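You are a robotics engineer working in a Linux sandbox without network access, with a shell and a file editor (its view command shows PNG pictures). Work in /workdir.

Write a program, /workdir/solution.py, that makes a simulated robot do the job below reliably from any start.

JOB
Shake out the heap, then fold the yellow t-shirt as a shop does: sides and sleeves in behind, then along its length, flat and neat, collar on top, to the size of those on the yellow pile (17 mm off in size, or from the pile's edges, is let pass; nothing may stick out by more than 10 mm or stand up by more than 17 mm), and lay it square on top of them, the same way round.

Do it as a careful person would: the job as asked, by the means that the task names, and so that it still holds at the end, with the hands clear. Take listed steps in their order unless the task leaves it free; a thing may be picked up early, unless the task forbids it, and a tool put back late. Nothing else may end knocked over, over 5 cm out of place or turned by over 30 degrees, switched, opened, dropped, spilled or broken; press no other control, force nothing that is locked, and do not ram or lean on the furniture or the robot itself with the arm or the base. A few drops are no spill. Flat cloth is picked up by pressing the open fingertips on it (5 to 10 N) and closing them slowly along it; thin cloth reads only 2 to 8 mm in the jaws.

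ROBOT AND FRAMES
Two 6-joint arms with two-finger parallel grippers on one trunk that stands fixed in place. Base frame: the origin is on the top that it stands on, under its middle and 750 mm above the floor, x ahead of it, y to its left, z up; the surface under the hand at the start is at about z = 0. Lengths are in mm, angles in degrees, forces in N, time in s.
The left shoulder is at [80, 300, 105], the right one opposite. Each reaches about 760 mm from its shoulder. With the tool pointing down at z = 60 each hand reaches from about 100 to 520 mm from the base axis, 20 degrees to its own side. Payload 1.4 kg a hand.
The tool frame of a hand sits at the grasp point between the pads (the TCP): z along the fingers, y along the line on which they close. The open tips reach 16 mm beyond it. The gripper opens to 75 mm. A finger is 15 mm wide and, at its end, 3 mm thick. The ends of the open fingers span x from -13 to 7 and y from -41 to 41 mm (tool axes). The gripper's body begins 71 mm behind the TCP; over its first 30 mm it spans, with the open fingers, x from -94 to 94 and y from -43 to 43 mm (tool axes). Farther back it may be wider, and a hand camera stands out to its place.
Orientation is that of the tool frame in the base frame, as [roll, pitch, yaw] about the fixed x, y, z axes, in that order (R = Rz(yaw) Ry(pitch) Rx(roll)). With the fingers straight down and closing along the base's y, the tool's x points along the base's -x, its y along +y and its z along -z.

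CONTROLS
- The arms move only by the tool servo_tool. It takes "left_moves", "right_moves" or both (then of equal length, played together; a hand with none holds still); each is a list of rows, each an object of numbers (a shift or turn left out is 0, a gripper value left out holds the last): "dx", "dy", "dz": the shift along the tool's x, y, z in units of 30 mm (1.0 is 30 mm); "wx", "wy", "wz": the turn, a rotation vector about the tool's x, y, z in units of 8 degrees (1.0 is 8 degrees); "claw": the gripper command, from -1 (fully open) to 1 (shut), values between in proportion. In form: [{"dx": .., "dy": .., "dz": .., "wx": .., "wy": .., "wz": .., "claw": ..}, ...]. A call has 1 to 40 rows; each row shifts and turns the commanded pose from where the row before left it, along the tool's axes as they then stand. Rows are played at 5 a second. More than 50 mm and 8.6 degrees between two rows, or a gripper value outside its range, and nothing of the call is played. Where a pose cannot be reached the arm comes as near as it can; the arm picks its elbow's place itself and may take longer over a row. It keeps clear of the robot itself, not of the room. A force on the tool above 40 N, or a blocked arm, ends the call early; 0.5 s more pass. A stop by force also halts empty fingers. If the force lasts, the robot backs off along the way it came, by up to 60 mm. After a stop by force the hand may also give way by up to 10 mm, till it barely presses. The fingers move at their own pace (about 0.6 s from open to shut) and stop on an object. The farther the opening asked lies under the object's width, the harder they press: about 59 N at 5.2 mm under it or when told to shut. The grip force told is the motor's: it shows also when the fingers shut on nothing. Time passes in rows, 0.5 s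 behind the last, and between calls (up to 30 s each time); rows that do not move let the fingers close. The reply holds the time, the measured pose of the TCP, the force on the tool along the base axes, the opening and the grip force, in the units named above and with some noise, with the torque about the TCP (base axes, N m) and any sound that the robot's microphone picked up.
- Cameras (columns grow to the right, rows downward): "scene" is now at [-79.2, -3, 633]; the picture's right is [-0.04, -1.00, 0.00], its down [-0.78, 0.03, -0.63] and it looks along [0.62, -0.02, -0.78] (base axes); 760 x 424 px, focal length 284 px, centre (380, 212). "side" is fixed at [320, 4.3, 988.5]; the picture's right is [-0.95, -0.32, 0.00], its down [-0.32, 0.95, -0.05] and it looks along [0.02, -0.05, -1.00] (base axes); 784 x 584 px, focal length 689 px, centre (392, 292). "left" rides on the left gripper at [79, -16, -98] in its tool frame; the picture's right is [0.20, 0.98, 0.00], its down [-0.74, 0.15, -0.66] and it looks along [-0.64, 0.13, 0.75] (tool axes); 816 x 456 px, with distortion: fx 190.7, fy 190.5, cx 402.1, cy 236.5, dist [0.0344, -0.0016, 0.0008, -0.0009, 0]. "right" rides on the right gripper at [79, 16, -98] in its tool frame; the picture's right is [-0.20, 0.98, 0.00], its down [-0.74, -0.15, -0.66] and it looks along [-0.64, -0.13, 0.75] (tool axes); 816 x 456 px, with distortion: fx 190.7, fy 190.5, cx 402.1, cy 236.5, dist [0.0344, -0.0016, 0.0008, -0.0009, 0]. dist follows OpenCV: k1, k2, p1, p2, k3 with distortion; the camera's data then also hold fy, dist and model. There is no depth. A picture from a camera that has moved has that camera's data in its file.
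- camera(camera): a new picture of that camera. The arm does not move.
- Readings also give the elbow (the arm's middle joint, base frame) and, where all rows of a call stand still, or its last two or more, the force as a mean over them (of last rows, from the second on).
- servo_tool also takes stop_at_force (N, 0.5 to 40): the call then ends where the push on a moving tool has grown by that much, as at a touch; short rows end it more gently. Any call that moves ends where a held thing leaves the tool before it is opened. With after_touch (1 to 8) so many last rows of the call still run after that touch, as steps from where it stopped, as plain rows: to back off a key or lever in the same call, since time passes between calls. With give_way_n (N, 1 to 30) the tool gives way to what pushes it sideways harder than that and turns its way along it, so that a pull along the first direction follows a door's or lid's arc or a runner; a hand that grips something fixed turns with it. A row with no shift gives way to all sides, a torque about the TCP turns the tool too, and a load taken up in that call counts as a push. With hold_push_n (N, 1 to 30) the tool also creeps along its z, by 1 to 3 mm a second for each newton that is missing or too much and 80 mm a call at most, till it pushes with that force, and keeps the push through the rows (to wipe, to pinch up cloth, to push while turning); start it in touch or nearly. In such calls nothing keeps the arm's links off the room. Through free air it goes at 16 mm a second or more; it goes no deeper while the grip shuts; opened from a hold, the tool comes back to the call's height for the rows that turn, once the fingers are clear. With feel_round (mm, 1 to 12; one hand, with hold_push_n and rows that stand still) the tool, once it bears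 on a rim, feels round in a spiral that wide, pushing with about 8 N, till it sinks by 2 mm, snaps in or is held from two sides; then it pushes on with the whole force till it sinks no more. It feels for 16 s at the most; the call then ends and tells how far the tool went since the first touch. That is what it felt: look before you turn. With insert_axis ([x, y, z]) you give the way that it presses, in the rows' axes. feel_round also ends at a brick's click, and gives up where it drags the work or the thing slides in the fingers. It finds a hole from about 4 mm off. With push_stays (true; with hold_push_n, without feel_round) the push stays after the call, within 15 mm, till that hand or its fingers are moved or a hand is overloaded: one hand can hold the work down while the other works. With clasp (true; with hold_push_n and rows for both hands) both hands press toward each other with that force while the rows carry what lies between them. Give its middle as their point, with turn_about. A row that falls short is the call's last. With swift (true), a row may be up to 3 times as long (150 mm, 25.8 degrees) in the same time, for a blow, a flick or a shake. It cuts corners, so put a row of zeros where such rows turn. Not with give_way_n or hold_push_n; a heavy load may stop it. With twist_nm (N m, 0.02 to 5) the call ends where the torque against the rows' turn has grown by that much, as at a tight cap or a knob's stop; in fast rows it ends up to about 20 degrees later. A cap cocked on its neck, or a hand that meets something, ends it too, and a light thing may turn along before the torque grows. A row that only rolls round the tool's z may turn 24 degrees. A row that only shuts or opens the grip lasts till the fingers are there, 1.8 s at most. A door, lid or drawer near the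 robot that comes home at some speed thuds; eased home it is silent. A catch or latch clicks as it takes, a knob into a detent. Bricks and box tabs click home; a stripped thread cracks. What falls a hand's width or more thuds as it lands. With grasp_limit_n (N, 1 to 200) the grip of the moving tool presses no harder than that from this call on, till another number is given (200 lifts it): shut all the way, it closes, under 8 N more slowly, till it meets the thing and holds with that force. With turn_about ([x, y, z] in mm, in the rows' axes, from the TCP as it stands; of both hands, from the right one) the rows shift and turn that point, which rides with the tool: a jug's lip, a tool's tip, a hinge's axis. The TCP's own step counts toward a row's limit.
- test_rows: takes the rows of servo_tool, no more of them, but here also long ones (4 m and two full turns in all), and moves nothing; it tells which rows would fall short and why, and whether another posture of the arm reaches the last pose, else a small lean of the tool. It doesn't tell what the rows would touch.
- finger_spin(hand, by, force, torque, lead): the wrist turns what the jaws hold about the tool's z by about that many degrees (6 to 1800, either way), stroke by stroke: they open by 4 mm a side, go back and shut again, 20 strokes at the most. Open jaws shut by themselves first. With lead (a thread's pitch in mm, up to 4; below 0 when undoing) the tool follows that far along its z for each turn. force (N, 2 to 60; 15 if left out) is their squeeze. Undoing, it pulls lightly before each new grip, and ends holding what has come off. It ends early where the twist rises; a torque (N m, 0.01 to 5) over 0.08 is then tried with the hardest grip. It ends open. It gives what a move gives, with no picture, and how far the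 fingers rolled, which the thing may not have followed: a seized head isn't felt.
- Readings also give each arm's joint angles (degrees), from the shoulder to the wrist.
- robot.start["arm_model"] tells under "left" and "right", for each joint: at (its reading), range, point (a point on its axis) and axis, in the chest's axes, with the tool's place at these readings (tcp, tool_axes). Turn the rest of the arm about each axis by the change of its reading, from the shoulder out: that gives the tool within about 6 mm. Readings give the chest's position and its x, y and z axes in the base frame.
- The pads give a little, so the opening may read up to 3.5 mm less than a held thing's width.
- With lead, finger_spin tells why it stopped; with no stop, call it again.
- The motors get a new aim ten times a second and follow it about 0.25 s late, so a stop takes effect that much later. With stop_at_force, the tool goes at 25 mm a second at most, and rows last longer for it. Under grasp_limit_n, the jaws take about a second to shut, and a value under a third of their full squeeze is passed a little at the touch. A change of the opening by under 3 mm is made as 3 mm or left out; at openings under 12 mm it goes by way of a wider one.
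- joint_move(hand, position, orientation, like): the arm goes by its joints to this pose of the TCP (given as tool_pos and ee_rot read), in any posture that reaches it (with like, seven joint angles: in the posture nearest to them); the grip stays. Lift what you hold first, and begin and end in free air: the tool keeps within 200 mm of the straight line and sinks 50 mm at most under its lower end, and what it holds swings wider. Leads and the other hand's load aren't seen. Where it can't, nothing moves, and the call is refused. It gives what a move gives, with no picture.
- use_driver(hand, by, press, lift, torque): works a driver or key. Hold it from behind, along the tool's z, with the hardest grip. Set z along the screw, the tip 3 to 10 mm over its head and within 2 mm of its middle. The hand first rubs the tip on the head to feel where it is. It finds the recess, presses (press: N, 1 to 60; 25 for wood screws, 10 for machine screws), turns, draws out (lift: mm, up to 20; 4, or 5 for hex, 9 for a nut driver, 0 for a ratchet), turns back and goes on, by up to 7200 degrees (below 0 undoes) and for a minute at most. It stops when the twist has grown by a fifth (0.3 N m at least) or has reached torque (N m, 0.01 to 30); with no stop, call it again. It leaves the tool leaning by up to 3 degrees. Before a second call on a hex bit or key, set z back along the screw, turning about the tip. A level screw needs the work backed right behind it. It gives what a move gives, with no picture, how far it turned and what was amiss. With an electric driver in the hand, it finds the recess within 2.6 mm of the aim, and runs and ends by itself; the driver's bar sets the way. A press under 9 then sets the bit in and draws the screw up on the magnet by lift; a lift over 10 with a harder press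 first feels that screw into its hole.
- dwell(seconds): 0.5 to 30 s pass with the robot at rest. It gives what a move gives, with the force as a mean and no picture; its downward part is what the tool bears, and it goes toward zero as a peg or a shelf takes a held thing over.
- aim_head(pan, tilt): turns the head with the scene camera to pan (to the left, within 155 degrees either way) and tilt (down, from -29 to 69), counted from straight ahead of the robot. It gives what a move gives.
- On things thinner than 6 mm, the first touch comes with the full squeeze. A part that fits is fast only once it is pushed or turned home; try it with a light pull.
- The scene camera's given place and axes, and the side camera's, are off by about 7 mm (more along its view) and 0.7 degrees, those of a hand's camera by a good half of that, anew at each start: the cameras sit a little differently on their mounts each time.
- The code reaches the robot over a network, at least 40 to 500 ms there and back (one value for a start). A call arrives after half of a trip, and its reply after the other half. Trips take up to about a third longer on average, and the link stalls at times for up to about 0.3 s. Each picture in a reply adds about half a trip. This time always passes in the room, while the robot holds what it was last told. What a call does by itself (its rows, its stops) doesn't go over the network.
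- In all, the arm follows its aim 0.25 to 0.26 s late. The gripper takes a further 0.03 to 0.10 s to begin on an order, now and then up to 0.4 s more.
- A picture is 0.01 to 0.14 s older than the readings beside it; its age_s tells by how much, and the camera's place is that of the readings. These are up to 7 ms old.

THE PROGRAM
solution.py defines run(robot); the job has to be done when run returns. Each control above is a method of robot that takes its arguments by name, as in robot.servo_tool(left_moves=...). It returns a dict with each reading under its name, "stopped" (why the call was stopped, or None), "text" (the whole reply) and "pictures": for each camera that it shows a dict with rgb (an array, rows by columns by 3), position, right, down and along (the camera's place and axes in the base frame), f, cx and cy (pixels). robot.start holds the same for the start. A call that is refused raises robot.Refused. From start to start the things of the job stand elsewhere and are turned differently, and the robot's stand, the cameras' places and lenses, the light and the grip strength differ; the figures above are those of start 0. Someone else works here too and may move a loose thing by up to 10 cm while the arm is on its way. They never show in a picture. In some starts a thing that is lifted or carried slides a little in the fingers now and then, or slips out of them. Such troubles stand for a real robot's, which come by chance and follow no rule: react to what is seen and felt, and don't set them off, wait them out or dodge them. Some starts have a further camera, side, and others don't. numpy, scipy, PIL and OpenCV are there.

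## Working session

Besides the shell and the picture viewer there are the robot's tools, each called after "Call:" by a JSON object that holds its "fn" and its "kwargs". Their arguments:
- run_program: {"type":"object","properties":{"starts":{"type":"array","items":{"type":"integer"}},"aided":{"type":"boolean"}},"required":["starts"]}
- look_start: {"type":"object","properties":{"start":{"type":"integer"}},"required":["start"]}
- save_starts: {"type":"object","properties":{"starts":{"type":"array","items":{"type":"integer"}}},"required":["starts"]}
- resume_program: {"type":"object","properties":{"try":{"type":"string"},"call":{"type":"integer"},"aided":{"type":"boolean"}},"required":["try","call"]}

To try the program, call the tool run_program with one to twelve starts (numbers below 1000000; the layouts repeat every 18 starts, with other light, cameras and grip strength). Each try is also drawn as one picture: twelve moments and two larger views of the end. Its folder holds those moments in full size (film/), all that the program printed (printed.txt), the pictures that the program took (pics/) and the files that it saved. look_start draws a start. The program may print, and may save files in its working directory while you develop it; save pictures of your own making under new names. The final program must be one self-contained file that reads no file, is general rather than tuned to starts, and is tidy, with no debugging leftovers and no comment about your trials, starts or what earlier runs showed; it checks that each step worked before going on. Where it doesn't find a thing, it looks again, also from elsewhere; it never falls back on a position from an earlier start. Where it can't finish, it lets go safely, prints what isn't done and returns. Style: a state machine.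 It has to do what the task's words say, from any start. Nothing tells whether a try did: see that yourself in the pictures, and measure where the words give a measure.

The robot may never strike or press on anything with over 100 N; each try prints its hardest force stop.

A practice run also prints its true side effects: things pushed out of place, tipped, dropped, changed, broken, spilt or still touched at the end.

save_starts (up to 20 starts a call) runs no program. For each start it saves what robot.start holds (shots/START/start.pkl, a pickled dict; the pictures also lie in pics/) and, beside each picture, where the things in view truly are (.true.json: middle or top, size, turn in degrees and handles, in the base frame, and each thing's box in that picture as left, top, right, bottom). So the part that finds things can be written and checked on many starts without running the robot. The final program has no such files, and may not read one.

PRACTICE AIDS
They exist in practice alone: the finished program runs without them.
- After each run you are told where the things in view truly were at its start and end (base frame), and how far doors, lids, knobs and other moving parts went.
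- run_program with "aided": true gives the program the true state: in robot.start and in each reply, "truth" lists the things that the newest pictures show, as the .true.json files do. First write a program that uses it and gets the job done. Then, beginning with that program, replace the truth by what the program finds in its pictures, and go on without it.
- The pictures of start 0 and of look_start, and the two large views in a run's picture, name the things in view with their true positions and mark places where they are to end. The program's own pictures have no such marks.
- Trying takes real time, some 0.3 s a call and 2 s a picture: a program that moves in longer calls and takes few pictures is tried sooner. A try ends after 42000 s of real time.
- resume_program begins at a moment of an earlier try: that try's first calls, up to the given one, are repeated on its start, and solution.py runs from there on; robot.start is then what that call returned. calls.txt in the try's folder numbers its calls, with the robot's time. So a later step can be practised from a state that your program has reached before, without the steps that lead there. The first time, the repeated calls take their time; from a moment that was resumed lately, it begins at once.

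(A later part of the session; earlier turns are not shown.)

```bash
cd /workdir && cat -n src/e_job.py | sed -n 260,490p; cat chk.py; cat dry4.py | head -80; ls
```

```text
   260	        self.check_grip(HANDS)
   261	        self.arms.move(self.smooth_off(bearing(-outward)) + [self.rest()])
   262	        self.sides_open.pop(0)
   263	        return self.fold_side if self.sides_open else self.fold_length
   264	
   265	    def inside_edges(self, shape, low, high, inset):
   266	        """The places across a shape, so far inside its side edges, for two hands that face each other; sets their lean."""
   267	        across = {hand: SIDE[hand] * max(SIDE[hand] * shape.edge(1, SIDE[hand], low, high)[0] - inset, 60) for hand in HANDS}
   268	        self.lean = np.clip(30 + 0.7 * (68 - (across["left"] - across["right"]) / 2), 26, 38)
   269	        return across
   270	
   271	    def hem_ends(self, scene):
   272	        """The spots on the hem of the strip, in the middle of the sides that are turned in on it."""
   273	        strip = Spread(scene, self.shirt, 8.0)
   274	        log('=   strip', I([strip.length, strip.half, strip.frame.heading]), I(strip.frame.origin), [I([strip.shape.edge(1, side, u, u + 50)[0] for side in (1, -1)]) for u in (10, 110, 210, 320)])
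   275	        if abs(2 * strip.half + 10 - self.pile_size[1]) > 25:
   276	            raise Spoilt("the sides are not folded in as they should be")
   277	        self.shirt, self.steps_done, spots = strip.frame, 2, {}
   278	        for hand, v in self.inside_edges(strip.shape, 14, 50, 20.0).items():
   279	            u = strip.shape.edge(0, -1, *sorted([v - 24 * SIDE[hand], v]))[0] + 10
   280	            att = attitude(strip.frame.heading - 108 * SIDE[hand], self.lean + 2)
   281	            spots[hand] = Spot(strip.frame.place([u, v]), att, 38.0, (4.0, 10.0))
   282	        return spots
   283	
   284	    def shoulder_corner(self, hand, frame, guess):
   285	        """Where the shoulder end and the side edge of the strip lie, as a hand that is over them sees it."""
   286	        side = SIDE[hand]
   287	        shape = lying(self.picture(hand), frame, (guess - 130, guess + 100), sorted([10 * side, 160 * side]),
   288	                      (7.0 + self.level[hand],))
   289	        v = shape.edge(1, side, guess - 110, guess - 60)[0]
   290	        return np.array([shape.edge(0, 1, *sorted([v - 45 * side, v - 15 * side]))[0], v])
   291	
   292	    def fold_length(self):
   293	        """Takes the hem, with the sides that are turned in on it, and lays it on the shoulders."""
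   294	        spots, arms = self.take(self.hem_ends, 2.3), self.arms
   295	        frames = {hand: Frame(self.shirt.origin + self.offset[hand], self.shirt.heading) for hand in HANDS}
   296	        across = {hand: frames[hand].local(arms.tcp(hand))[1] + 3 * SIDE[hand] for hand in HANDS}
   297	        atts = {hand: facing(self.shirt, hand, 97, 0, self.lean) for hand in HANDS}
   298	        shift, end, skew = 0.0, 355.0, 0.0
   299	
   300	        def carried(u, z, atts=atts):
   301	            return Leg({hand: Goal(frames[hand].point(u + SIDE[hand] * skew, across[hand] + shift, z + self.level[hand]), atts[hand])
   302	                        for hand in HANDS}, pace=35)
   303	
   304	        legs = [carried(16, 60, {hand: spots[hand].att for hand in HANDS}), carried(28, 140), carried(42, 212),
   305	                carried(130, 208), carried(200, 165), carried(247, 120)]
   306	        for way_on in (((-52, 100), (-24, 72)), ((0, 46),)):
   307	            arms.move(legs)
   308	            self.check_grip(HANDS)
   309	            self.side()
   310	            corners = np.array([self.shoulder_corner(hand, frames[hand], end) for hand in HANDS])
   311	            log('=   corners', I(corners), 'across', I(list(across.values())))
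   312	            end, shift = np.clip(corners[:, 0].mean() + 3, 280, 400), np.clip(corners[:, 1].mean(), -15, 15)
   313	            skew = np.clip(0.3 * (corners[0, 0] - corners[1, 0]), -7, 7)
   314	            legs = [carried(end + u, z) for u, z in way_on]
   315	        arms.move(legs + self.smooth_off(self.shirt.heading) + [self.rest()])
   316	        self.shirt = self.shirt.moved(end - 80, 0, 180)
   317	        return self.flatten
   318	
   319	    def flatten(self):
   320	        """Pats the folded shirt flat, from its middle to its open end."""
   321	        frame = self.shirt = Folded(self.look_at_shirt(), self.shirt, (4.0, 16.0)).frame
   322	        rows = [[frame.place([u, side * v]) for v in (-45, 45)] for u, side in ((35, 1), (-8, -1), (-50, 1), (-90, -1))]
   323	        self.pat("right", np.concatenate(rows), frame.heading + 200, 9.0)
   324	        return self.check_folded
   325	
   326	    def check_folded(self):
   327	        """The folded shirt has to be of the pile's size, with straight sides."""
   328	        folded = Folded(self.look_at_shirt(), self.shirt, (4.0, 16.0))
   329	        misfit = np.array([folded.length, folded.width]) + ROUNDED_EDGES - self.pile_size
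   330	        bulge = max(folded.shape.bulge(1, side, -75, 75) for side in (1, -1))
   331	        log('=   bundle', I([folded.length, folded.width, folded.frame.heading]), I(folded.frame.origin), 'misfit', I(misfit), 'bulge', I(bulge))
   332	        if abs(misfit).max() > 30 or bulge > 20:
   333	            raise Spoilt("the folded shirt is not neat or not of the pile's size")
   334	        self.shirt, self.steps_done = folded.frame, 3
   335	        return self.fetch_tray
   336	
   337	    # Stacking
   338	
   339	    def fetch_tray(self):
   340	        """Slides the tray next to the folded shirt, where both hands reach the pile."""
   341	        self.find_pile()
   342	        edge = self.work.local(self.shirt.box(*self.pile_size / 2))[:, 1].min()
   343	        target = self.work.moved(BESIDE[0], min(BESIDE[1], edge - 12 - TRAY_MARGIN - self.pile_size[1] / 2))
   344	        if self.pile.near(target, 20, 8):
   345	            return self.sight_pile
   346	        self.slide_tray(target)
   347	        return self.fetch_tray
   348	
   349	    def sight_pile(self):
   350	        """Has each hand find the bare pile by its print, from where that hand will let go of the shirt."""
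   351	        scene, pile = self.find_pile()
   352	        self.bare = Folded(self.look_from_above(), pile.frame, (PILE_TOP - 4,))
   353	        middle, spots = pile.shape.marks[:, 0].mean(), {}
   354	        for hand in HANDS:
   355	            xy = pile.frame.place([middle + 10, SIDE[hand] * 68])
   356	            att = self.arms.leaned_clear(hand, at(xy + self.offset[hand], PILE_TOP + 50), pitched(pile.frame, hand, 30, 10),
   357	                                         radial(hand, xy))
   358	            spots[hand] = Spot(xy, att, 60.0, (PILE_TOP,), PILE_TOP - 2, pile.frame.place([middle, SIDE[hand] * 22]))
   359	        on_table = dict(self.offset), dict(self.level)
   360	        self.sight(spots, scene)
   361	        self.on_pile = {hand: (Frame(pile.frame.origin + self.offset[hand], pile.frame.heading), self.level[hand]) for hand in HANDS}
   362	        self.offset, self.level = on_table
   363	        self.arms.move([Leg(self.shifted(HANDS, 90 * UP)), self.rest()])
   364	        return self.stack
   365	
   366	    def fold_ends(self, scene):
   367	        """The spots from which one finger scoops the fold up against the other, which comes down behind it."""
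   368	        self.shirt = Folded(scene, self.shirt, (4.0, 16.0)).frame
   369	        frame, spots = self.shirt.moved(0, 0, 180), {}
   370	        shape = lying(scene, frame, (-170, 170), (-150, 150), (5.0, 14.0))
   371	        ahead, down = direction(SCOOP_PITCH)
   372	        scoop = at((SCOOP_END - SCOOP_START - ahead * SCOOP_GAP / 2) * direction(frame.heading), -down * (SCOOP_GAP / 2 - 10))
   373	        for hand, v in self.inside_edges(shape, -85, -45, 24.0).items():
   374	            nose = shape.edge(0, -1, *sorted([v - 20 * SIDE[hand], v + 5 * SIDE[hand]]))[0]
   375	            place = frame.place([nose + SCOOP_START + ahead * SCOOP_GAP / 2 - down * TIP, v])
   376	            spots[hand] = Spot(place, pitched(frame, hand, self.lean, SCOOP_PITCH), SCOOP_GAP, (5.0, 14.0), 0.0,
   377	                               frame.place([nose + 10, v + 8 * SIDE[hand]]), scoop)
   378	            log('=   fold end', I([nose, v]))
   379	        return spots
   380	
   381	    def stack(self):
   382	        """Lifts the shirt by its fold, and draws it onto the pile from the collar's end, face up."""
   383	        arms, half = self.arms, self.pile_size[0] / 2
   384	        self.take(self.fold_ends, 4.4)
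   385	        on_table = {hand: (Frame(self.shirt.origin + self.offset[hand], self.shirt.heading + 180), self.level[hand]) for hand in HANDS}
   386	        across = {hand: on_table[hand][0].local(arms.tcp(hand))[1] + 3 * SIDE[hand] for hand in HANDS}
   387	        log('=   across', I(list(across.values())))
   388	
   389	        def holding(places, u, z, pitch, pace=35):
   390	            return Leg({hand: Goal(frame.point(u, across[hand], z + level), pitched(frame, hand, self.lean, pitch))
   391	                        for hand, (frame, level) in places.items()}, pace=pace)
   392	
   393	        lift = ((-80, 55, 30, 25), (-10, 165, 30), (15, 275, 45))
   394	        arms.move([holding(on_table, *step) for step in lift] + [holding(self.on_pile, -half - 10, 275, 58, 28)])
   395	        self.check_grip(HANDS)
   396	        self.side()
   397	        way_down = ((-half - 5, 245, 52, 18), (-half + 60, 222, 42, 25), (0, 180, 28, 30), (half - 82, 122, 15, 30),
   398	                    (half - 53, 82, 12, 15))
   399	        arms.move([holding(self.on_pile, *step) for step in way_down])
   400	        self.check_grip(HANDS)
   401	        self.side()
   402	        pat = [holding(self.on_pile, half - 15, z, 4, pace) for z, pace in ((120, 40), (PILE_TOP + TIP + 4, 18), (150, 40))]
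   403	        arms.move(self.smooth_off(self.pile.heading) + pat + [self.rest(high=True)])
   404	        return self.check_stack
   405	
   406	    def check_stack(self):
   407	        """Seen from above, the shirt has to lie face up, with its print and its edges over those of the pile."""
   408	        bare = self.bare
   409	        shape = lying(self.look_from_above(), bare.frame, (-170, 170), (-150, 150), (PILE_TOP + 14,), 1.5)
   410	        self.arms.move([self.rest(high=True)])
   411	        if shape.print_area < 0.6 * bare.shape.print_area:
   412	            raise Spoilt("the shirt does not lie face up")
   413	        shift = shape.marks.mean(0) - bare.shape.marks.mean(0)
   414	        over = [side * shape.edge(1, side, u, u + 50)[0] - bare.width / 2 for side in (1, -1) for u in (-85, 45)]
   415	        over += [shape.edge(0, 1, v, v + 50)[0] - bare.length / 2 for v in (-75, 25)] + [-shape.extent(0)[0] - bare.length / 2]
   416	        bulge = max(shape.bulge(1, 1, -75, 75), shape.bulge(1, -1, -75, 75), shape.bulge(0, 1, -60, 60))
   417	        log('=   stacked', 'bare', I([bare.length, bare.width]), 'print', I(shift), 'over', I(over), 'bulge', I(bulge))
   418	        if max(*over, *abs(shift)) > 17 or bulge > 10:
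   419	            raise Spoilt("the shirt does not lie square on the pile")
   420	        self.steps_done = 4
   421	        return self.return_tray
   422	
   423	    def return_tray(self):
   424	        """Slides the tray back to where it stood."""
   425	        if self.home is not None:
   426	            self.find_pile()
   427	            if not self.pile.near(self.home, 25, 15):
   428	                self.slide_tray(self.home)
   429	                return self.return_tray
   430	            self.home = None
   431	        return None
   432	
   433	    # Starting over
   434	
   435	    def clear_pile(self):
   436	        """Lifts the shirt away from the tray or off the pile, and lets it down on the table."""
   437	        self.arms.move([self.rest(high=True)])
   438	        try:
   439	            place, heights = lying(self.look_at_shirt(), self.pile, (-400, 400), (-400, 500), (15.0,), 4.0, 9000).core(), (30.0, 6.0)
   440	        except Trouble:
   441	            place, heights = self.pile.origin, (PILE_TOP + 12, PILE_TOP + 2)
   442	        hand = "left" if place[1] > -60 else "right"
   443	        self.grab(hand, place, heights)
   444	        self.arms.move([Leg({hand: self.arms.goal(hand, at(place, 300))})])
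   445	        self.let_go()
   446	        return self.park_tray
   447	
   448	    # Running
   449	
   450	    def recover(self, state, trouble, failures):
   451	        """The state to go on from after a trouble."""
   452	        print(f"{state.__name__}: {trouble}")
   453	        shaking = state in (self.hang, self.stretch, self.trade, self.lay_lower_edge, self.turn_over, self.take_hem, self.spread)
   454	        holding = self.holding_hands()
   455	        if shaking and len(holding) == 1 and not isinstance(trouble, Spoilt):
   456	            self.holder = holding[0]
   457	            return self.hang
   458	        self.let_go()
   459	        if shaking and not isinstance(trouble, Spoilt):
   460	            return self.park_tray
   461	        repeatable = state not in (self.fold_side, self.fold_length, self.stack) and not isinstance(trouble, Spoilt)
   462	        if repeatable and failures % 3:
   463	            return state
   464	        if state in (self.survey, self.return_tray):
   465	            return None
   466	        self.steps_done, self.attempts = 0, self.attempts + 1
   467	        if self.pile is None or self.attempts > MOST_ATTEMPTS or self.arms.reading["t"] > LAST_START:
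   468	            return self.return_tray
   469	        on_tray = state in (self.park_tray, self.fetch_tray, self.sight_pile, self.stack, self.check_stack)
   470	        return self.clear_pile if on_tray else self.park_tray
   471	
   472	    def run(self):
   473	        state, troubles = self.survey, []
   474	        while state is not None and len(troubles) < MOST_TROUBLES and self.arms.reading["t"] < TIME_LIMIT:
   475	            try:
   476	                state = self.step(state)
   477	            except (Trouble, self.robot.Refused) as trouble:
   478	                troubles.append(state)
   479	                state = self.recover(state, trouble, troubles.count(state))
   480	        if state is not None:
   481	            self.let_go()
   482	        undone = STEPS[self.steps_done:] + ("putting the tray back",) * (self.home is not None)
   483	        print("not done: " + ", ".join(undone) if undone else "done: the shirt lies folded on the pile")
   484	
   485	    def step(self, state):
   486	        return state()
import builtins,ast,glob
src=''.join(open(f).read() for f in sorted(glob.glob('/workdir/src/[a-z]_*.py')))
t=ast.parse(src); names={n.id for n in ast.walk(t) if isinstance(n,ast.Name) and isinstance(n.ctx,ast.Load)}
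defs={n.id for n in ast.walk(t) if isinstance(n,ast.Name) and isinstance(n.ctx,ast.Store)}|{n.name for n in ast.walk(t) if isinstance(n,(ast.FunctionDef,ast.ClassDef,ast.ExceptHandler))}|{n.arg for n in ast.walk(t) if isinstance(n,ast.arg)}|{a.asname or a.name for n in ast.walk(t) if isinstance(n,(ast.Import,ast.ImportFrom)) for a in n.names}
print('undefined',names-defs-set(dir(builtins))); 
attrs={n.attr for n in ast.walk(t) if isinstance(n,ast.Attribute)}
selfl={n.attr for n in ast.walk(t) if isinstance(n,ast.Attribute) and isinstance(n.value,ast.Name) and n.value.id=='self' and isinstance(n.ctx,ast.Load)}
selfs={n.attr for n in ast.walk(t) if isinstance(n,ast.Attribute) and isinstance(n.ctx,ast.Store)}
print('self undefined',selfl-selfs-defs); print('unused',{d for d in defs if d} -names-attrs); print('long',[i+1 for i,l in enumerate(src.split('\n')) if len(l)>125])
exec(open('/workdir/dry2.py').read().split("if __name__")[0])
import fake
class Floor(Fake):
    floor=14.
    def rd(s):
        d=super().rd()
        for h in s.p:
            f=s.floor[h] if isinstance(s.floor,dict) else s.floor
            d[h+'_tool_pos'][2]=max(d[h+'_tool_pos'][2],f)
        return d
Fake=Floor
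def prep(j):
    j.side=lambda:None; j.peek=lambda *a:None; j.look=lambda *a:None; j.picture=lambda *a:None; j.match=lambda *a:0
    pr=j.press
    def press(spots):
        j.robot.floor={h:spots[h].touch if h in spots else 0 for h in HANDS}; g=pr(spots); j.robot.floor=0; return g
    j.press=press
    mv=j.arms.move
    def move(legs,**k): mv(legs,**k); notes.append(str([I(j.arms.att[h]) for h in HANDS]).replace(' ',''))
    if VERB: j.arms.move=move
VERB=0
if __name__=='__main__':
 for hx,hy,off in ((120,12,((3,-20),(0,-10))),(120,0,((0,0),(0,0))),(112,-10,((-12,-8),(-10,8))),(135,0,((5,10),(5,-10)))):
    j=job(); prep(j); j.pile=Frame((392,-225),1); j.pile_size=np.array([227,187.]); j.shirt=Frame((hx,hy),1)
    j.offset={h:np.array(o,float) for h,o in zip(HANDS,off)}
    globals()['Spread']=lambda sc,f,h:D(frame=f,length=430,half=88,shape=D(edge=lambda ax,sg,*k:[82*sg if ax else 0]))
    def take(f,*a):
        sp=f(None); j.pinch(sp,None); return sp
    j.take=take; j.shoulder_corner=lambda h,f,g:np.array([358,92*SIDE[h]])
    show('len',j,j.fold_length)
    j.find_pile=lambda:(None,D(frame=j.pile,shape=D(marks=np.array([[45,0]]))))
    j.offset={h:np.array(o,float) for h,o in zip(HANDS,off)}
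    show('sight',j,j.sight_pile)
    j.shirt=Frame((hx+272,5),181)
    g=globals(); g['Folded']=lambda sc,f,h:D(frame=f); g['lying']=lambda *a:D(edge=lambda ax,sg,*k:[88*sg if ax else -108])
    j.take=lambda f,*a:j.pinch(f(None),None)
    show('stack',j,j.stack)
 j=job(); prep(j); j.arms.gap=dict(left=0.,right=0.); j.arms.move([j.along_hem(420,146,490,82)]); j.half_span=146; show('spread',j,j.spread)
__pycache__
chk.py
cls.py
compl.py
dev.py
devx.py
dry.py
dry2.py
dry3.py
dry4.py
dryx.py
ends.py
fake.py
fitballs.py
foldv.py
hangs.py
hangv.py
held.py
hemall.py
hemstat.py
hemv.py
hs.py
kin.py
kintest.py
last.py
lastpics.py
layv.py
montage.py
ov.py
pics
pics.py
probe.py
pt.py
runs
seqv.py
sheet.py
shots
show.py
sidev.py
sl.sh
slots
slv.py
solution.py
src
stackv.py
stages.py
start0
stereo.py
sumlog.py
t1.py
t2.py
t3.py
t4.py
t5.py
t6.py
t7.py
t8.py
tops.py
touchz.py
v
vis.py
```

```bash
cd /workdir && cat dry2.py | head -60; cat dry3.py; cat /tmp/ed.py; cat stackv.py; cat ov.py; ls runs | tail -30; cat runs/061_start163/log.txt | tail -60 | cut -c1-260
```

```text
import sys,os; sys.path.insert(0,'/workdir')
from fake import Fake
os.makedirs('/tmp/f_start0',exist_ok=True); os.chdir('/tmp/f_start0'); open('log.txt','w')
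exec(open('/workdir/devx.py').read())
plan=Arms.plan; notes=[]
def plan2(s,legs,start=None):
    out=plan(s,legs,start)
    if out[2]>0.45:
        o=f'STRAIN {out[2]:.2f}'
        for h,t in out[0].items():
            fr=tool_frame(t[:,3:5],t[:,5]); sl,B=solve_arm(h,t[:,:3],fr); st=s.strain(h,t[:,:3],fr); k=st.argmax()
            if st[k]>0.4: o+=f' [{h} {k}/{len(t)} {I(t[k,:6])} slack {sl[k]:.0f} body {body_gap(h,B)[k]:.0f}]'
        notes.append(o)
    return out
Arms.plan=plan2
class D:
    def __init__(s,**k): s.__dict__.update(k)
    def tip(s,*a): return s.t
    def extent(s,a): return s.t[1],0
def job():
    r=Fake((396,297,113),(398,-297,119),40); j=Job(r); j.pile=Frame((310,-395)); j.pile_size=np.array([224,186.])
    j.edges=[(direction(a),o) for a,o in ((0,555),(90,425),(180,200),(-90,900))]; j.arms.walls=j.edges[1:3]
    j.match=lambda *a:None; j.look_at_shirt=lambda *a:None; j.arms.move([j.rest()]); return j
def show(name,j,f):
    t=j.arms.reading['t']
    try: f()
    except Trouble as e: notes.append('TROUBLE '+str(e))
    print(name,f"{j.arms.reading['t']-t:.1f}s",*notes); notes.clear()
def tip_take(j,dx=0,dy=0):
    def take(f):
        h=OTHER[j.holder]; side=SIDE[j.holder]
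        j.pinch(j.spots(j.work,{h:(282+dx,side*(14+dy),side*51)},42.),None)
    return take
if __name__=='__main__':
  for L in (200,260,320,420,520):
    for v in (0,):
        j=job(); j.holder='left'; j.holds_end=True; j.arms.move([Leg({'left':Goal(np.array([300,50,30.]),attitude(-40),0.)},free=True)])
        j.look_at_hanging=lambda h:D(t=(v,550-L)); j.take=tip_take(j,20,30); show(f'hang {L} {v}',j,j.hang)
        if L>220:
            j.tauten=lambda *a:j.arms.move([j.abreast(400,230,490)]) or 230; show('  stretch',j,j.stretch); show('  trade',j,j.trade); show('  stretch',j,j.stretch)
  for half,tilt,dep in ((240,0,215),(225,4,260),(150,0,420),(165,30,390),(165,-30,330),(220,0,340),(220,20,400),(190,-24,300)):
    j=job(); j.arms.move([j.abreast(400,half,490)]); j.half_span=half; j.drape=D(tilt=tilt); j.look_at_hanging=lambda h:D(tilt=0,middle=-2*tilt,depth=dep)
    show(f'lay {half} {tilt} {dep}',j,j.lay_lower_edge)
  j=job(); j.arms.gap=dict(left=0.,right=0.); j.arms.move([j.along_hem(420,146,490,82)]); j.half_span=146; show('turn',j,j.turn_over)
  for fr in (Frame((303,-30),78),Frame((285,-30),90),Frame((303,-30),65),Frame((285,0),0),Frame((285,30),20),Frame((115,0),0)):
    j=job(); sp=j.spots(fr,{h:(0,SIDE[h]*142,-90*SIDE[h]) for h in HANDS},34.)
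    j.take=lambda f:j.pinch(sp,None); j.half_span=142; j.look_at_hanging=lambda h:D(depths=lambda:[0],print_depth=lambda:None)
    show(f'take {I(fr.origin)} {fr.heading} {[I(s.att) for s in sp.values()]}',j,j.take_hem)
    j.holder='left'; j.look_at_hanging=lambda h:D(t=(0,100)); j.take=tip_take(j); show('  trade',j,j.trade)
exec(open('/tmp/r4.py').read().split("if __name__=='__main__':\n for")[0])
g=globals()
def J():
    j=job(); prep(j); j.pile_size=np.array([227,187.]); return j
for half,tilt,dep in ((240,0,215),(225,4,260),(150,0,420),(165,30,390),(165,-30,330),(220,0,340),(220,20,400),(190,-24,300)):
    j=J(); j.arms.move([j.abreast(400,half,490)]); j.half_span=half; j.drape=D(tilt=tilt); j.look_at_hanging=lambda h:D(tilt=0,middle=-2*tilt,depth=dep)
    show(f'lay {half} {tilt} {dep}',j,j.lay_lower_edge)
j=J(); j.arms.gap=dict(left=0.,right=0.); j.arms.move([j.along_hem(420,146,490,82)]); j.half_span=146; show('turn',j,j.turn_over)
for fr in (Frame((313,-90),80),Frame((300,-100),90),Frame((313,-70),65),Frame((330,0),0),Frame((345,30),20),Frame((330,-30),-20),Frame((122,0),0)):
    j=J(); sp=j.spots(fr,{h:(0,SIDE[h]*142,-90*SIDE[h]) for h in HANDS},34.)
    j.take=lambda f:j.pinch(sp,None); j.half_span=142; j.look_at_hanging=lambda h:D(depths=lambda:[0],print_depth=lambda:None)
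    show(f'take {I(fr.origin)} {fr.heading} {[I(s.att) for s in sp.values()]}',j,j.take_hem)
for o in ((372,0,188),(390,10,175),(350,-10,180)):
    j=J(); j.shirt=Frame(o[:2],o[2]); g['Folded']=lambda sc,f,h:D(frame=f); show('flatten',j,j.flatten)
    j.pile=Frame((392,-225),1); j.find_pile=lambda:(None,D(frame=j.pile,shape=D(marks=np.array([[45,0]]))))
    j.arms.move([j.rest(high=True)]); show('sight',j,j.sight_pile)
    g['lying']=lambda *a:D(edge=lambda ax,sg,*k:[88*sg if ax else -108])
    j.take=lambda f,*a:j.pinch(f(None),None)
    show('stack',j,j.stack); show('above',j,lambda:(j.look_from_above(),j.arms.move([j.rest(high=True)])))
for pile,place in (((392,-225),None),((392,-225),(330,-60)),((310,-395),None),((310,-395),(330,-230)),((392,-225),(200,-200)),((392,-225),(380,0))):
    j=J(); j.pile=Frame(pile)
    def ly(*a):
        if place is None: raise Trouble()
        return D(core=lambda:np.array(place,float))
    g['lying']=ly; show(f'clear {pile} {place}',j,j.clear_pile)
import re
def sub(f,a,b,n=1):
    s=open(f).read(); assert s.count(a)>=1,(f,a); 
    if n==1: assert s.count(a)==1,(f,a,s.count(a))
    open(f,'w').write(s.replace(a,b))
def between(f,a,b,new):
    s=open(f).read(); i=s.index(a); k=s.index(b,i+1); open(f,'w').write(s[:i]+new+s[k:])
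A,B,C,D,E_=('src/a_arm.py','src/b_motion.py','src/c_vision.py','src/d_skills.py','src/e_job.py')
"""stackv.py RUN [starts]: the pile before and after the lay, from above"""
import sys; from pics import *
ims=[];lab=[]
for d in dirs(sys.argv[1]):
    n=d.split('start')[-1]
    if len(sys.argv)>2 and n not in sys.argv[2].split(','): continue
    A=listing(d)
    f=lambda st,c:[e[3] for e in A if e[0]==st and e[2]==c]
    if not f('check_stack','right'): continue
    box=((220,560),(-400,-60))
    sd=f('check_stack','side'); pre=f('check_folded','side')
    ims+=[top(load(pre[-1]),(230,570),(-170,170),20,0.8) if pre else top(load(f('check_folded','scene')[-1]),(230,570),(-170,170),20,0.8),
          top(load(f('sight_pile','right')[0]),*box,46,0.8) if f('sight_pile','right') else np.zeros((425,425,3),np.uint8),
          top(load(f('check_stack','right')[-1]),*box,62,0.8), top(load(sd[-1]),*box,62,0.8) if sd else np.zeros((425,425,3),np.uint8)]
    lab+=[n+' packet','bare','stacked','side']
montage([np.clip(i*1.2,0,255).astype(np.uint8) for i in ims],4,425,'v/a.png',lab)
import sys,glob,re
for d in sorted(glob.glob(f'runs/{sys.argv[1]}_start*'),key=lambda d:int(d.split('start')[-1])):
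    n=d.split('start')[-1]
    if len(sys.argv)>2 and n not in sys.argv[2].split(','): continue
    o=['']
    for l in open(d+'/log.txt'):
        if not l.startswith('='): continue
        l=l[1:].strip()
        if l.startswith('hang area'):
            m=re.search(r'print (\d+).*half (\d+) tilt/dep/w/over/mid (.*)',l); t=eval(m[3])
            if o[-1].startswith(('hang','trade')): o[-1]+="(L%d)"%max(eval(re.search(r"depths (.*?])",l)[1]))
            else: o[-1]+=f'(h{m[2]} t{t[0]} d{t[1]} w{t[2]} o{t[3]}'+(' P' if int(m[1])>2000 else '')+')'
        elif l.startswith('TROUBLE'): o.append('!!'+l.split(' ',2)[2].split('|')[0].strip()[:28]+'!!')
        elif l.startswith('retry'): o.append('r:'+l.split()[2][:7])
        elif re.match(r'\w+ t=',l):
            s=l.split()[0]
            if s in ('choose_regrip','survey'): continue
            o.append(s+('@'+l.split('t=')[1].split('.')[0] if s in('grab_heap','spread','fold_side','take_hem','END','stack') else ''))
        else: o.append(l[:200])
    print(n,' '.join(o)); print()
054_start139
055_start144
055_start145
055_start146
055_start147
055_start148
055_start149
055_start150
055_start151
055_start152
055_start153
055_start154
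055_start155
056_start153
057_start153
058_start153
059_start153
060_start153
061_start156
061_start157
061_start159
061_start160
061_start161
061_start162
061_start163
061_start164
061_start165
061_start166
061_start167
061_start168
= stack t=313.2 #147
 #148 [3314s t=314.9] aim_head  
 #149 [3315s t=] camera scene  [[486,-49,11],[498,45,7],[438,-3,12],[434,-51,10]] n[491,7,2] open 0.28 top 35.0
=   fold end [-103, 75]
=   fold end [-105, -73]
 #150 [3317s t=319.5]    | l15 [304,82,66] e[2,-1,2] a[24,-40,-106] F[1,1,3] g64.6/0 | r15 [292,-66,64] e[-2,2,2] a[32,14,90] F[2,3,0] g64.6/0
 #151 [3318s t=] camera left 
 #152 [3319s t=] camera right 
    match left [308, 79] offset [-6, 8] level 1 moved 3
    match right [294, -68] offset [-6, 12] level -1 moved 13
 #153 [3321s t=322.4]    | l4 [304,84,31] e[2,-3,5] a[24,-40,-106] F[-2,2,4] g64.6/0 | r4 [287,-55,32] e[-1,1,8] a[32,14,90] F[-2,-1,9] g64.4/0
 #154 [3321s t=323.5]    | l1 [306,84,31] e[3,-2,8] a[24,-40,-106] F[-2,2,6] g64.6/0 | r1 [287,-55,33] e[-1,1,8] a[32,14,90] F[-2,0,7] g64.4/0
    match left [308, 79] offset [-4, 4] level -2 moved 3
    match right [294, -68] offset [-6, 12] level -1 moved 0
 #155 [3428s t=331.0]    | l7 [318,84,24] e[4,-4,5] a[24,-40,-106] F[0,1,2] g6.7/23 | r7 [306,-55,26] e[3,3,5] a[32,14,90] F[-1,0,3] g6.8/19
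=   across [80, -74]
 #156 [3503s t=335.9]    | l20 [276,-146,268] e[-2,-3,-2] a[51,-39,-107] F[0,3,-3] g6.7/22 | r20 [275,-296,265] e[-2,6,-3] a[55,22,102] F[0,3,-1] g6.7/18
 #157 [3509s t=] camera side  [[311,-312,89],[316,-152,83],[299,-233,116],[301,-281,112]] n[284,-220,55] open 0.1 top 275.0
 #158 [3577s t=340.5]    | l15 [465,-139,84] e[-1,-6,7] a[12,-36,-91] F[-8,6,-3] g6.3/20 | r15 [464,-286,77] e[0,6,2] a[11,17,95] F[-5,0,-1] g6.5/17
 #159 [3585s t=] camera side  [[325,-313,52],[324,-146,50],[348,-230,58],[337,-278,49]] n[275,-208,38] open 0.3 top 88.0
 #160 [3646s t=347.4]    | l26 [269,320,400] e[-1,0,0] a[62,6,5] F[0,3,2] g22.1/0 | r26 [271,-318,399] e[1,2,-1] a[62,-6,-5] F[0,3,-3] g22.3/0
= check_stack t=347.4 #160
 #161 [3647s t=] camera side  [[326,-312,52],[328,-147,50],[351,-229,62],[338,-277,49]] n[281,-206,47] open 0.32 top 80.0
 #162 [3649s t=351.6]    | r14 [439,-286,284] e[-1,1,1] a[29,15,-87] F[-1,0,-1] g19.4/0
 #163 [3650s t=] camera right 
 #164 [3652s t=355.6]    | l12 [270,320,399] e[0,0,-1] a[62,6,5] F[0,0,1] g22.1/0 | r12 [271,-318,400] e[1,2,0] a[62,-6,-5] F[-1,-1,-2] g19.4/0
=   stacked bare [217, 174] print [-32, 14] over [25, 16, 9, 7, 7, 7, 9] bulge 4
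= TROUBLE Spoilt the shirt does not lie square on the pile | line []
 #165 [3653s t=357.3]    | l3 [270,320,465] e[0,0,0] a[69,7,5] F[1,-2,3] g30.2/0 | r3 [269,-318,466] e[-1,2,1] a[69,-7,-5] F[0,2,1] g30.4/0
 #166 [3655s t=359.4]    | l6 [330,320,231] e[0,0,1] a[26,2,4] F[-1,1,-2] g30.2/0
 #167 [3656s t=361.4]    | r6 [329,-320,232] e[-1,0,2] a[26,-2,-4] F[-2,1,-2] g30.4/0
= clear_pile t=361.4 #167
 #168 [3657s t=363.4]    | l5 [272,321,398] e[2,1,-2] a[62,6,5] F[1,-1,-4] g30.2/0 | r5 [271,-319,400] e[1,1,0] a[62,-6,-5] F[0,1,-3] g30.4/0
 #169 [3658s t=] camera scene  [[326,-312,52],[328,-147,50],[351,-229,62],[338,-277,49]] n[281,-206,47] open 0.32 top 80.0
 #170 [3833s t=375.5]    | r15 [400,-235,68] e[3,-1,10] a[10,2,11] F[0,0,6] g8.8/19
 #171 [3879s t=377.6]    | r6 [397,-232,296] e[-1,2,-4] a[40,8,11] F[0,-1,-2] g8.5/17
 #172 [3906s t=379.1]    | l3 [270,321,464] e[0,1,-1] a[69,7,5] F[0,-2,-4] g30.2/0
 #173 [3937s t=381.2]    | l6 [330,321,231] e[0,1,1] a[26,2,4] F[1,0,2] g30.2/0
 #174 [3976s t=383.7]    | r8 [339,71,414] e[-1,1,-6] a[43,57,53] F[-2,-5,-6] g8.3/16
 #175 [4011s t=386.1]    | r7 [338,72,138] e[-2,2,-2] a[11,14,53] F[0,0,-1] g8.3/16
 #176 [4034s t=387.4]    | r1 [338,72,138] e[-2,2,-2] a[11,14,53] F[1,0,0] g45.4/0
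 #177 [4042s t=390.1]    | r9 [329,-319,227] e[-1,1,-3] a[26,-2,-4] F[-2,0,-4] g45.4/0
= park_tray t=390.1 #177
 #178 [4043s t=392.0]    | l5 [272,320,399] e[2,0,-1] a[62,6,5] F[0,-1,-3] g30.2/0 | r5 [272,-318,398] e[2,2,-2] a[62,-6,-5] F[0,0,-3] g45.4/0
 #179 [4044s t=393.7] aim_head  
 #180 [4045s t=] camera scene  [[374,78,2],[263,111,7],[295,32,33],[317,20,1]] n[258,16,18] open 0.21 top 96.0
 #181 [4046s t=397.0]    | r9 [403,-359,71] e[-1,1,1] a[-1,16,3] F[-5,0,-1] g22.3/0
 #182 [4047s t=] camera right 
 #183 [4049s t=399.3]    | r4 [404,-339,26] e[1,1,2] a[-1,16,3] F[-3,1,0] g22.3/0
 #184 [4050s t=400.8]    | r2 [402,-337,24] e[-1,-2,-1] a[-1,16,3] F[-6,0,-1] g4.9/35
 #185 [4055s t=403.9]    | r11 [311,-495,25] e[2,-2,-1] a[0,16,0] F[-1,3,0] g5.8/27
 #186 [4056s t=405.0]    | r1 [311,-495,26] e[4,-3,0] a[0,16,0] F[2,-1,0] g5.8/26
 #187 [4058s t=407.1]    | r6 [311,-513,148] e[2,0,-2] a[22,16,0] F[2,-2,1] g15.8/0
= park_tray t=407.1 #187
 #188 [4060s t=409.5]    | l7 [271,320,400] e[1,0,0] a[62,6,5] F[0,-1,-1] g30.2/0 | r7 [270,-319,400] e[0,1,0] a[62,-6,-5] F[0,-2,3] g15.8/0
 #189 [4061s t=411.1] aim_head  
 #190 [4062s t=] camera scene  [[374,78,2],[263,111,7],[295,32,33],[317,20,1]] n[258,16,18] open 0.21 top 96.0
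= grab_heap t=411.1 #190
= STOP
= END t=411.1 real 4062
```

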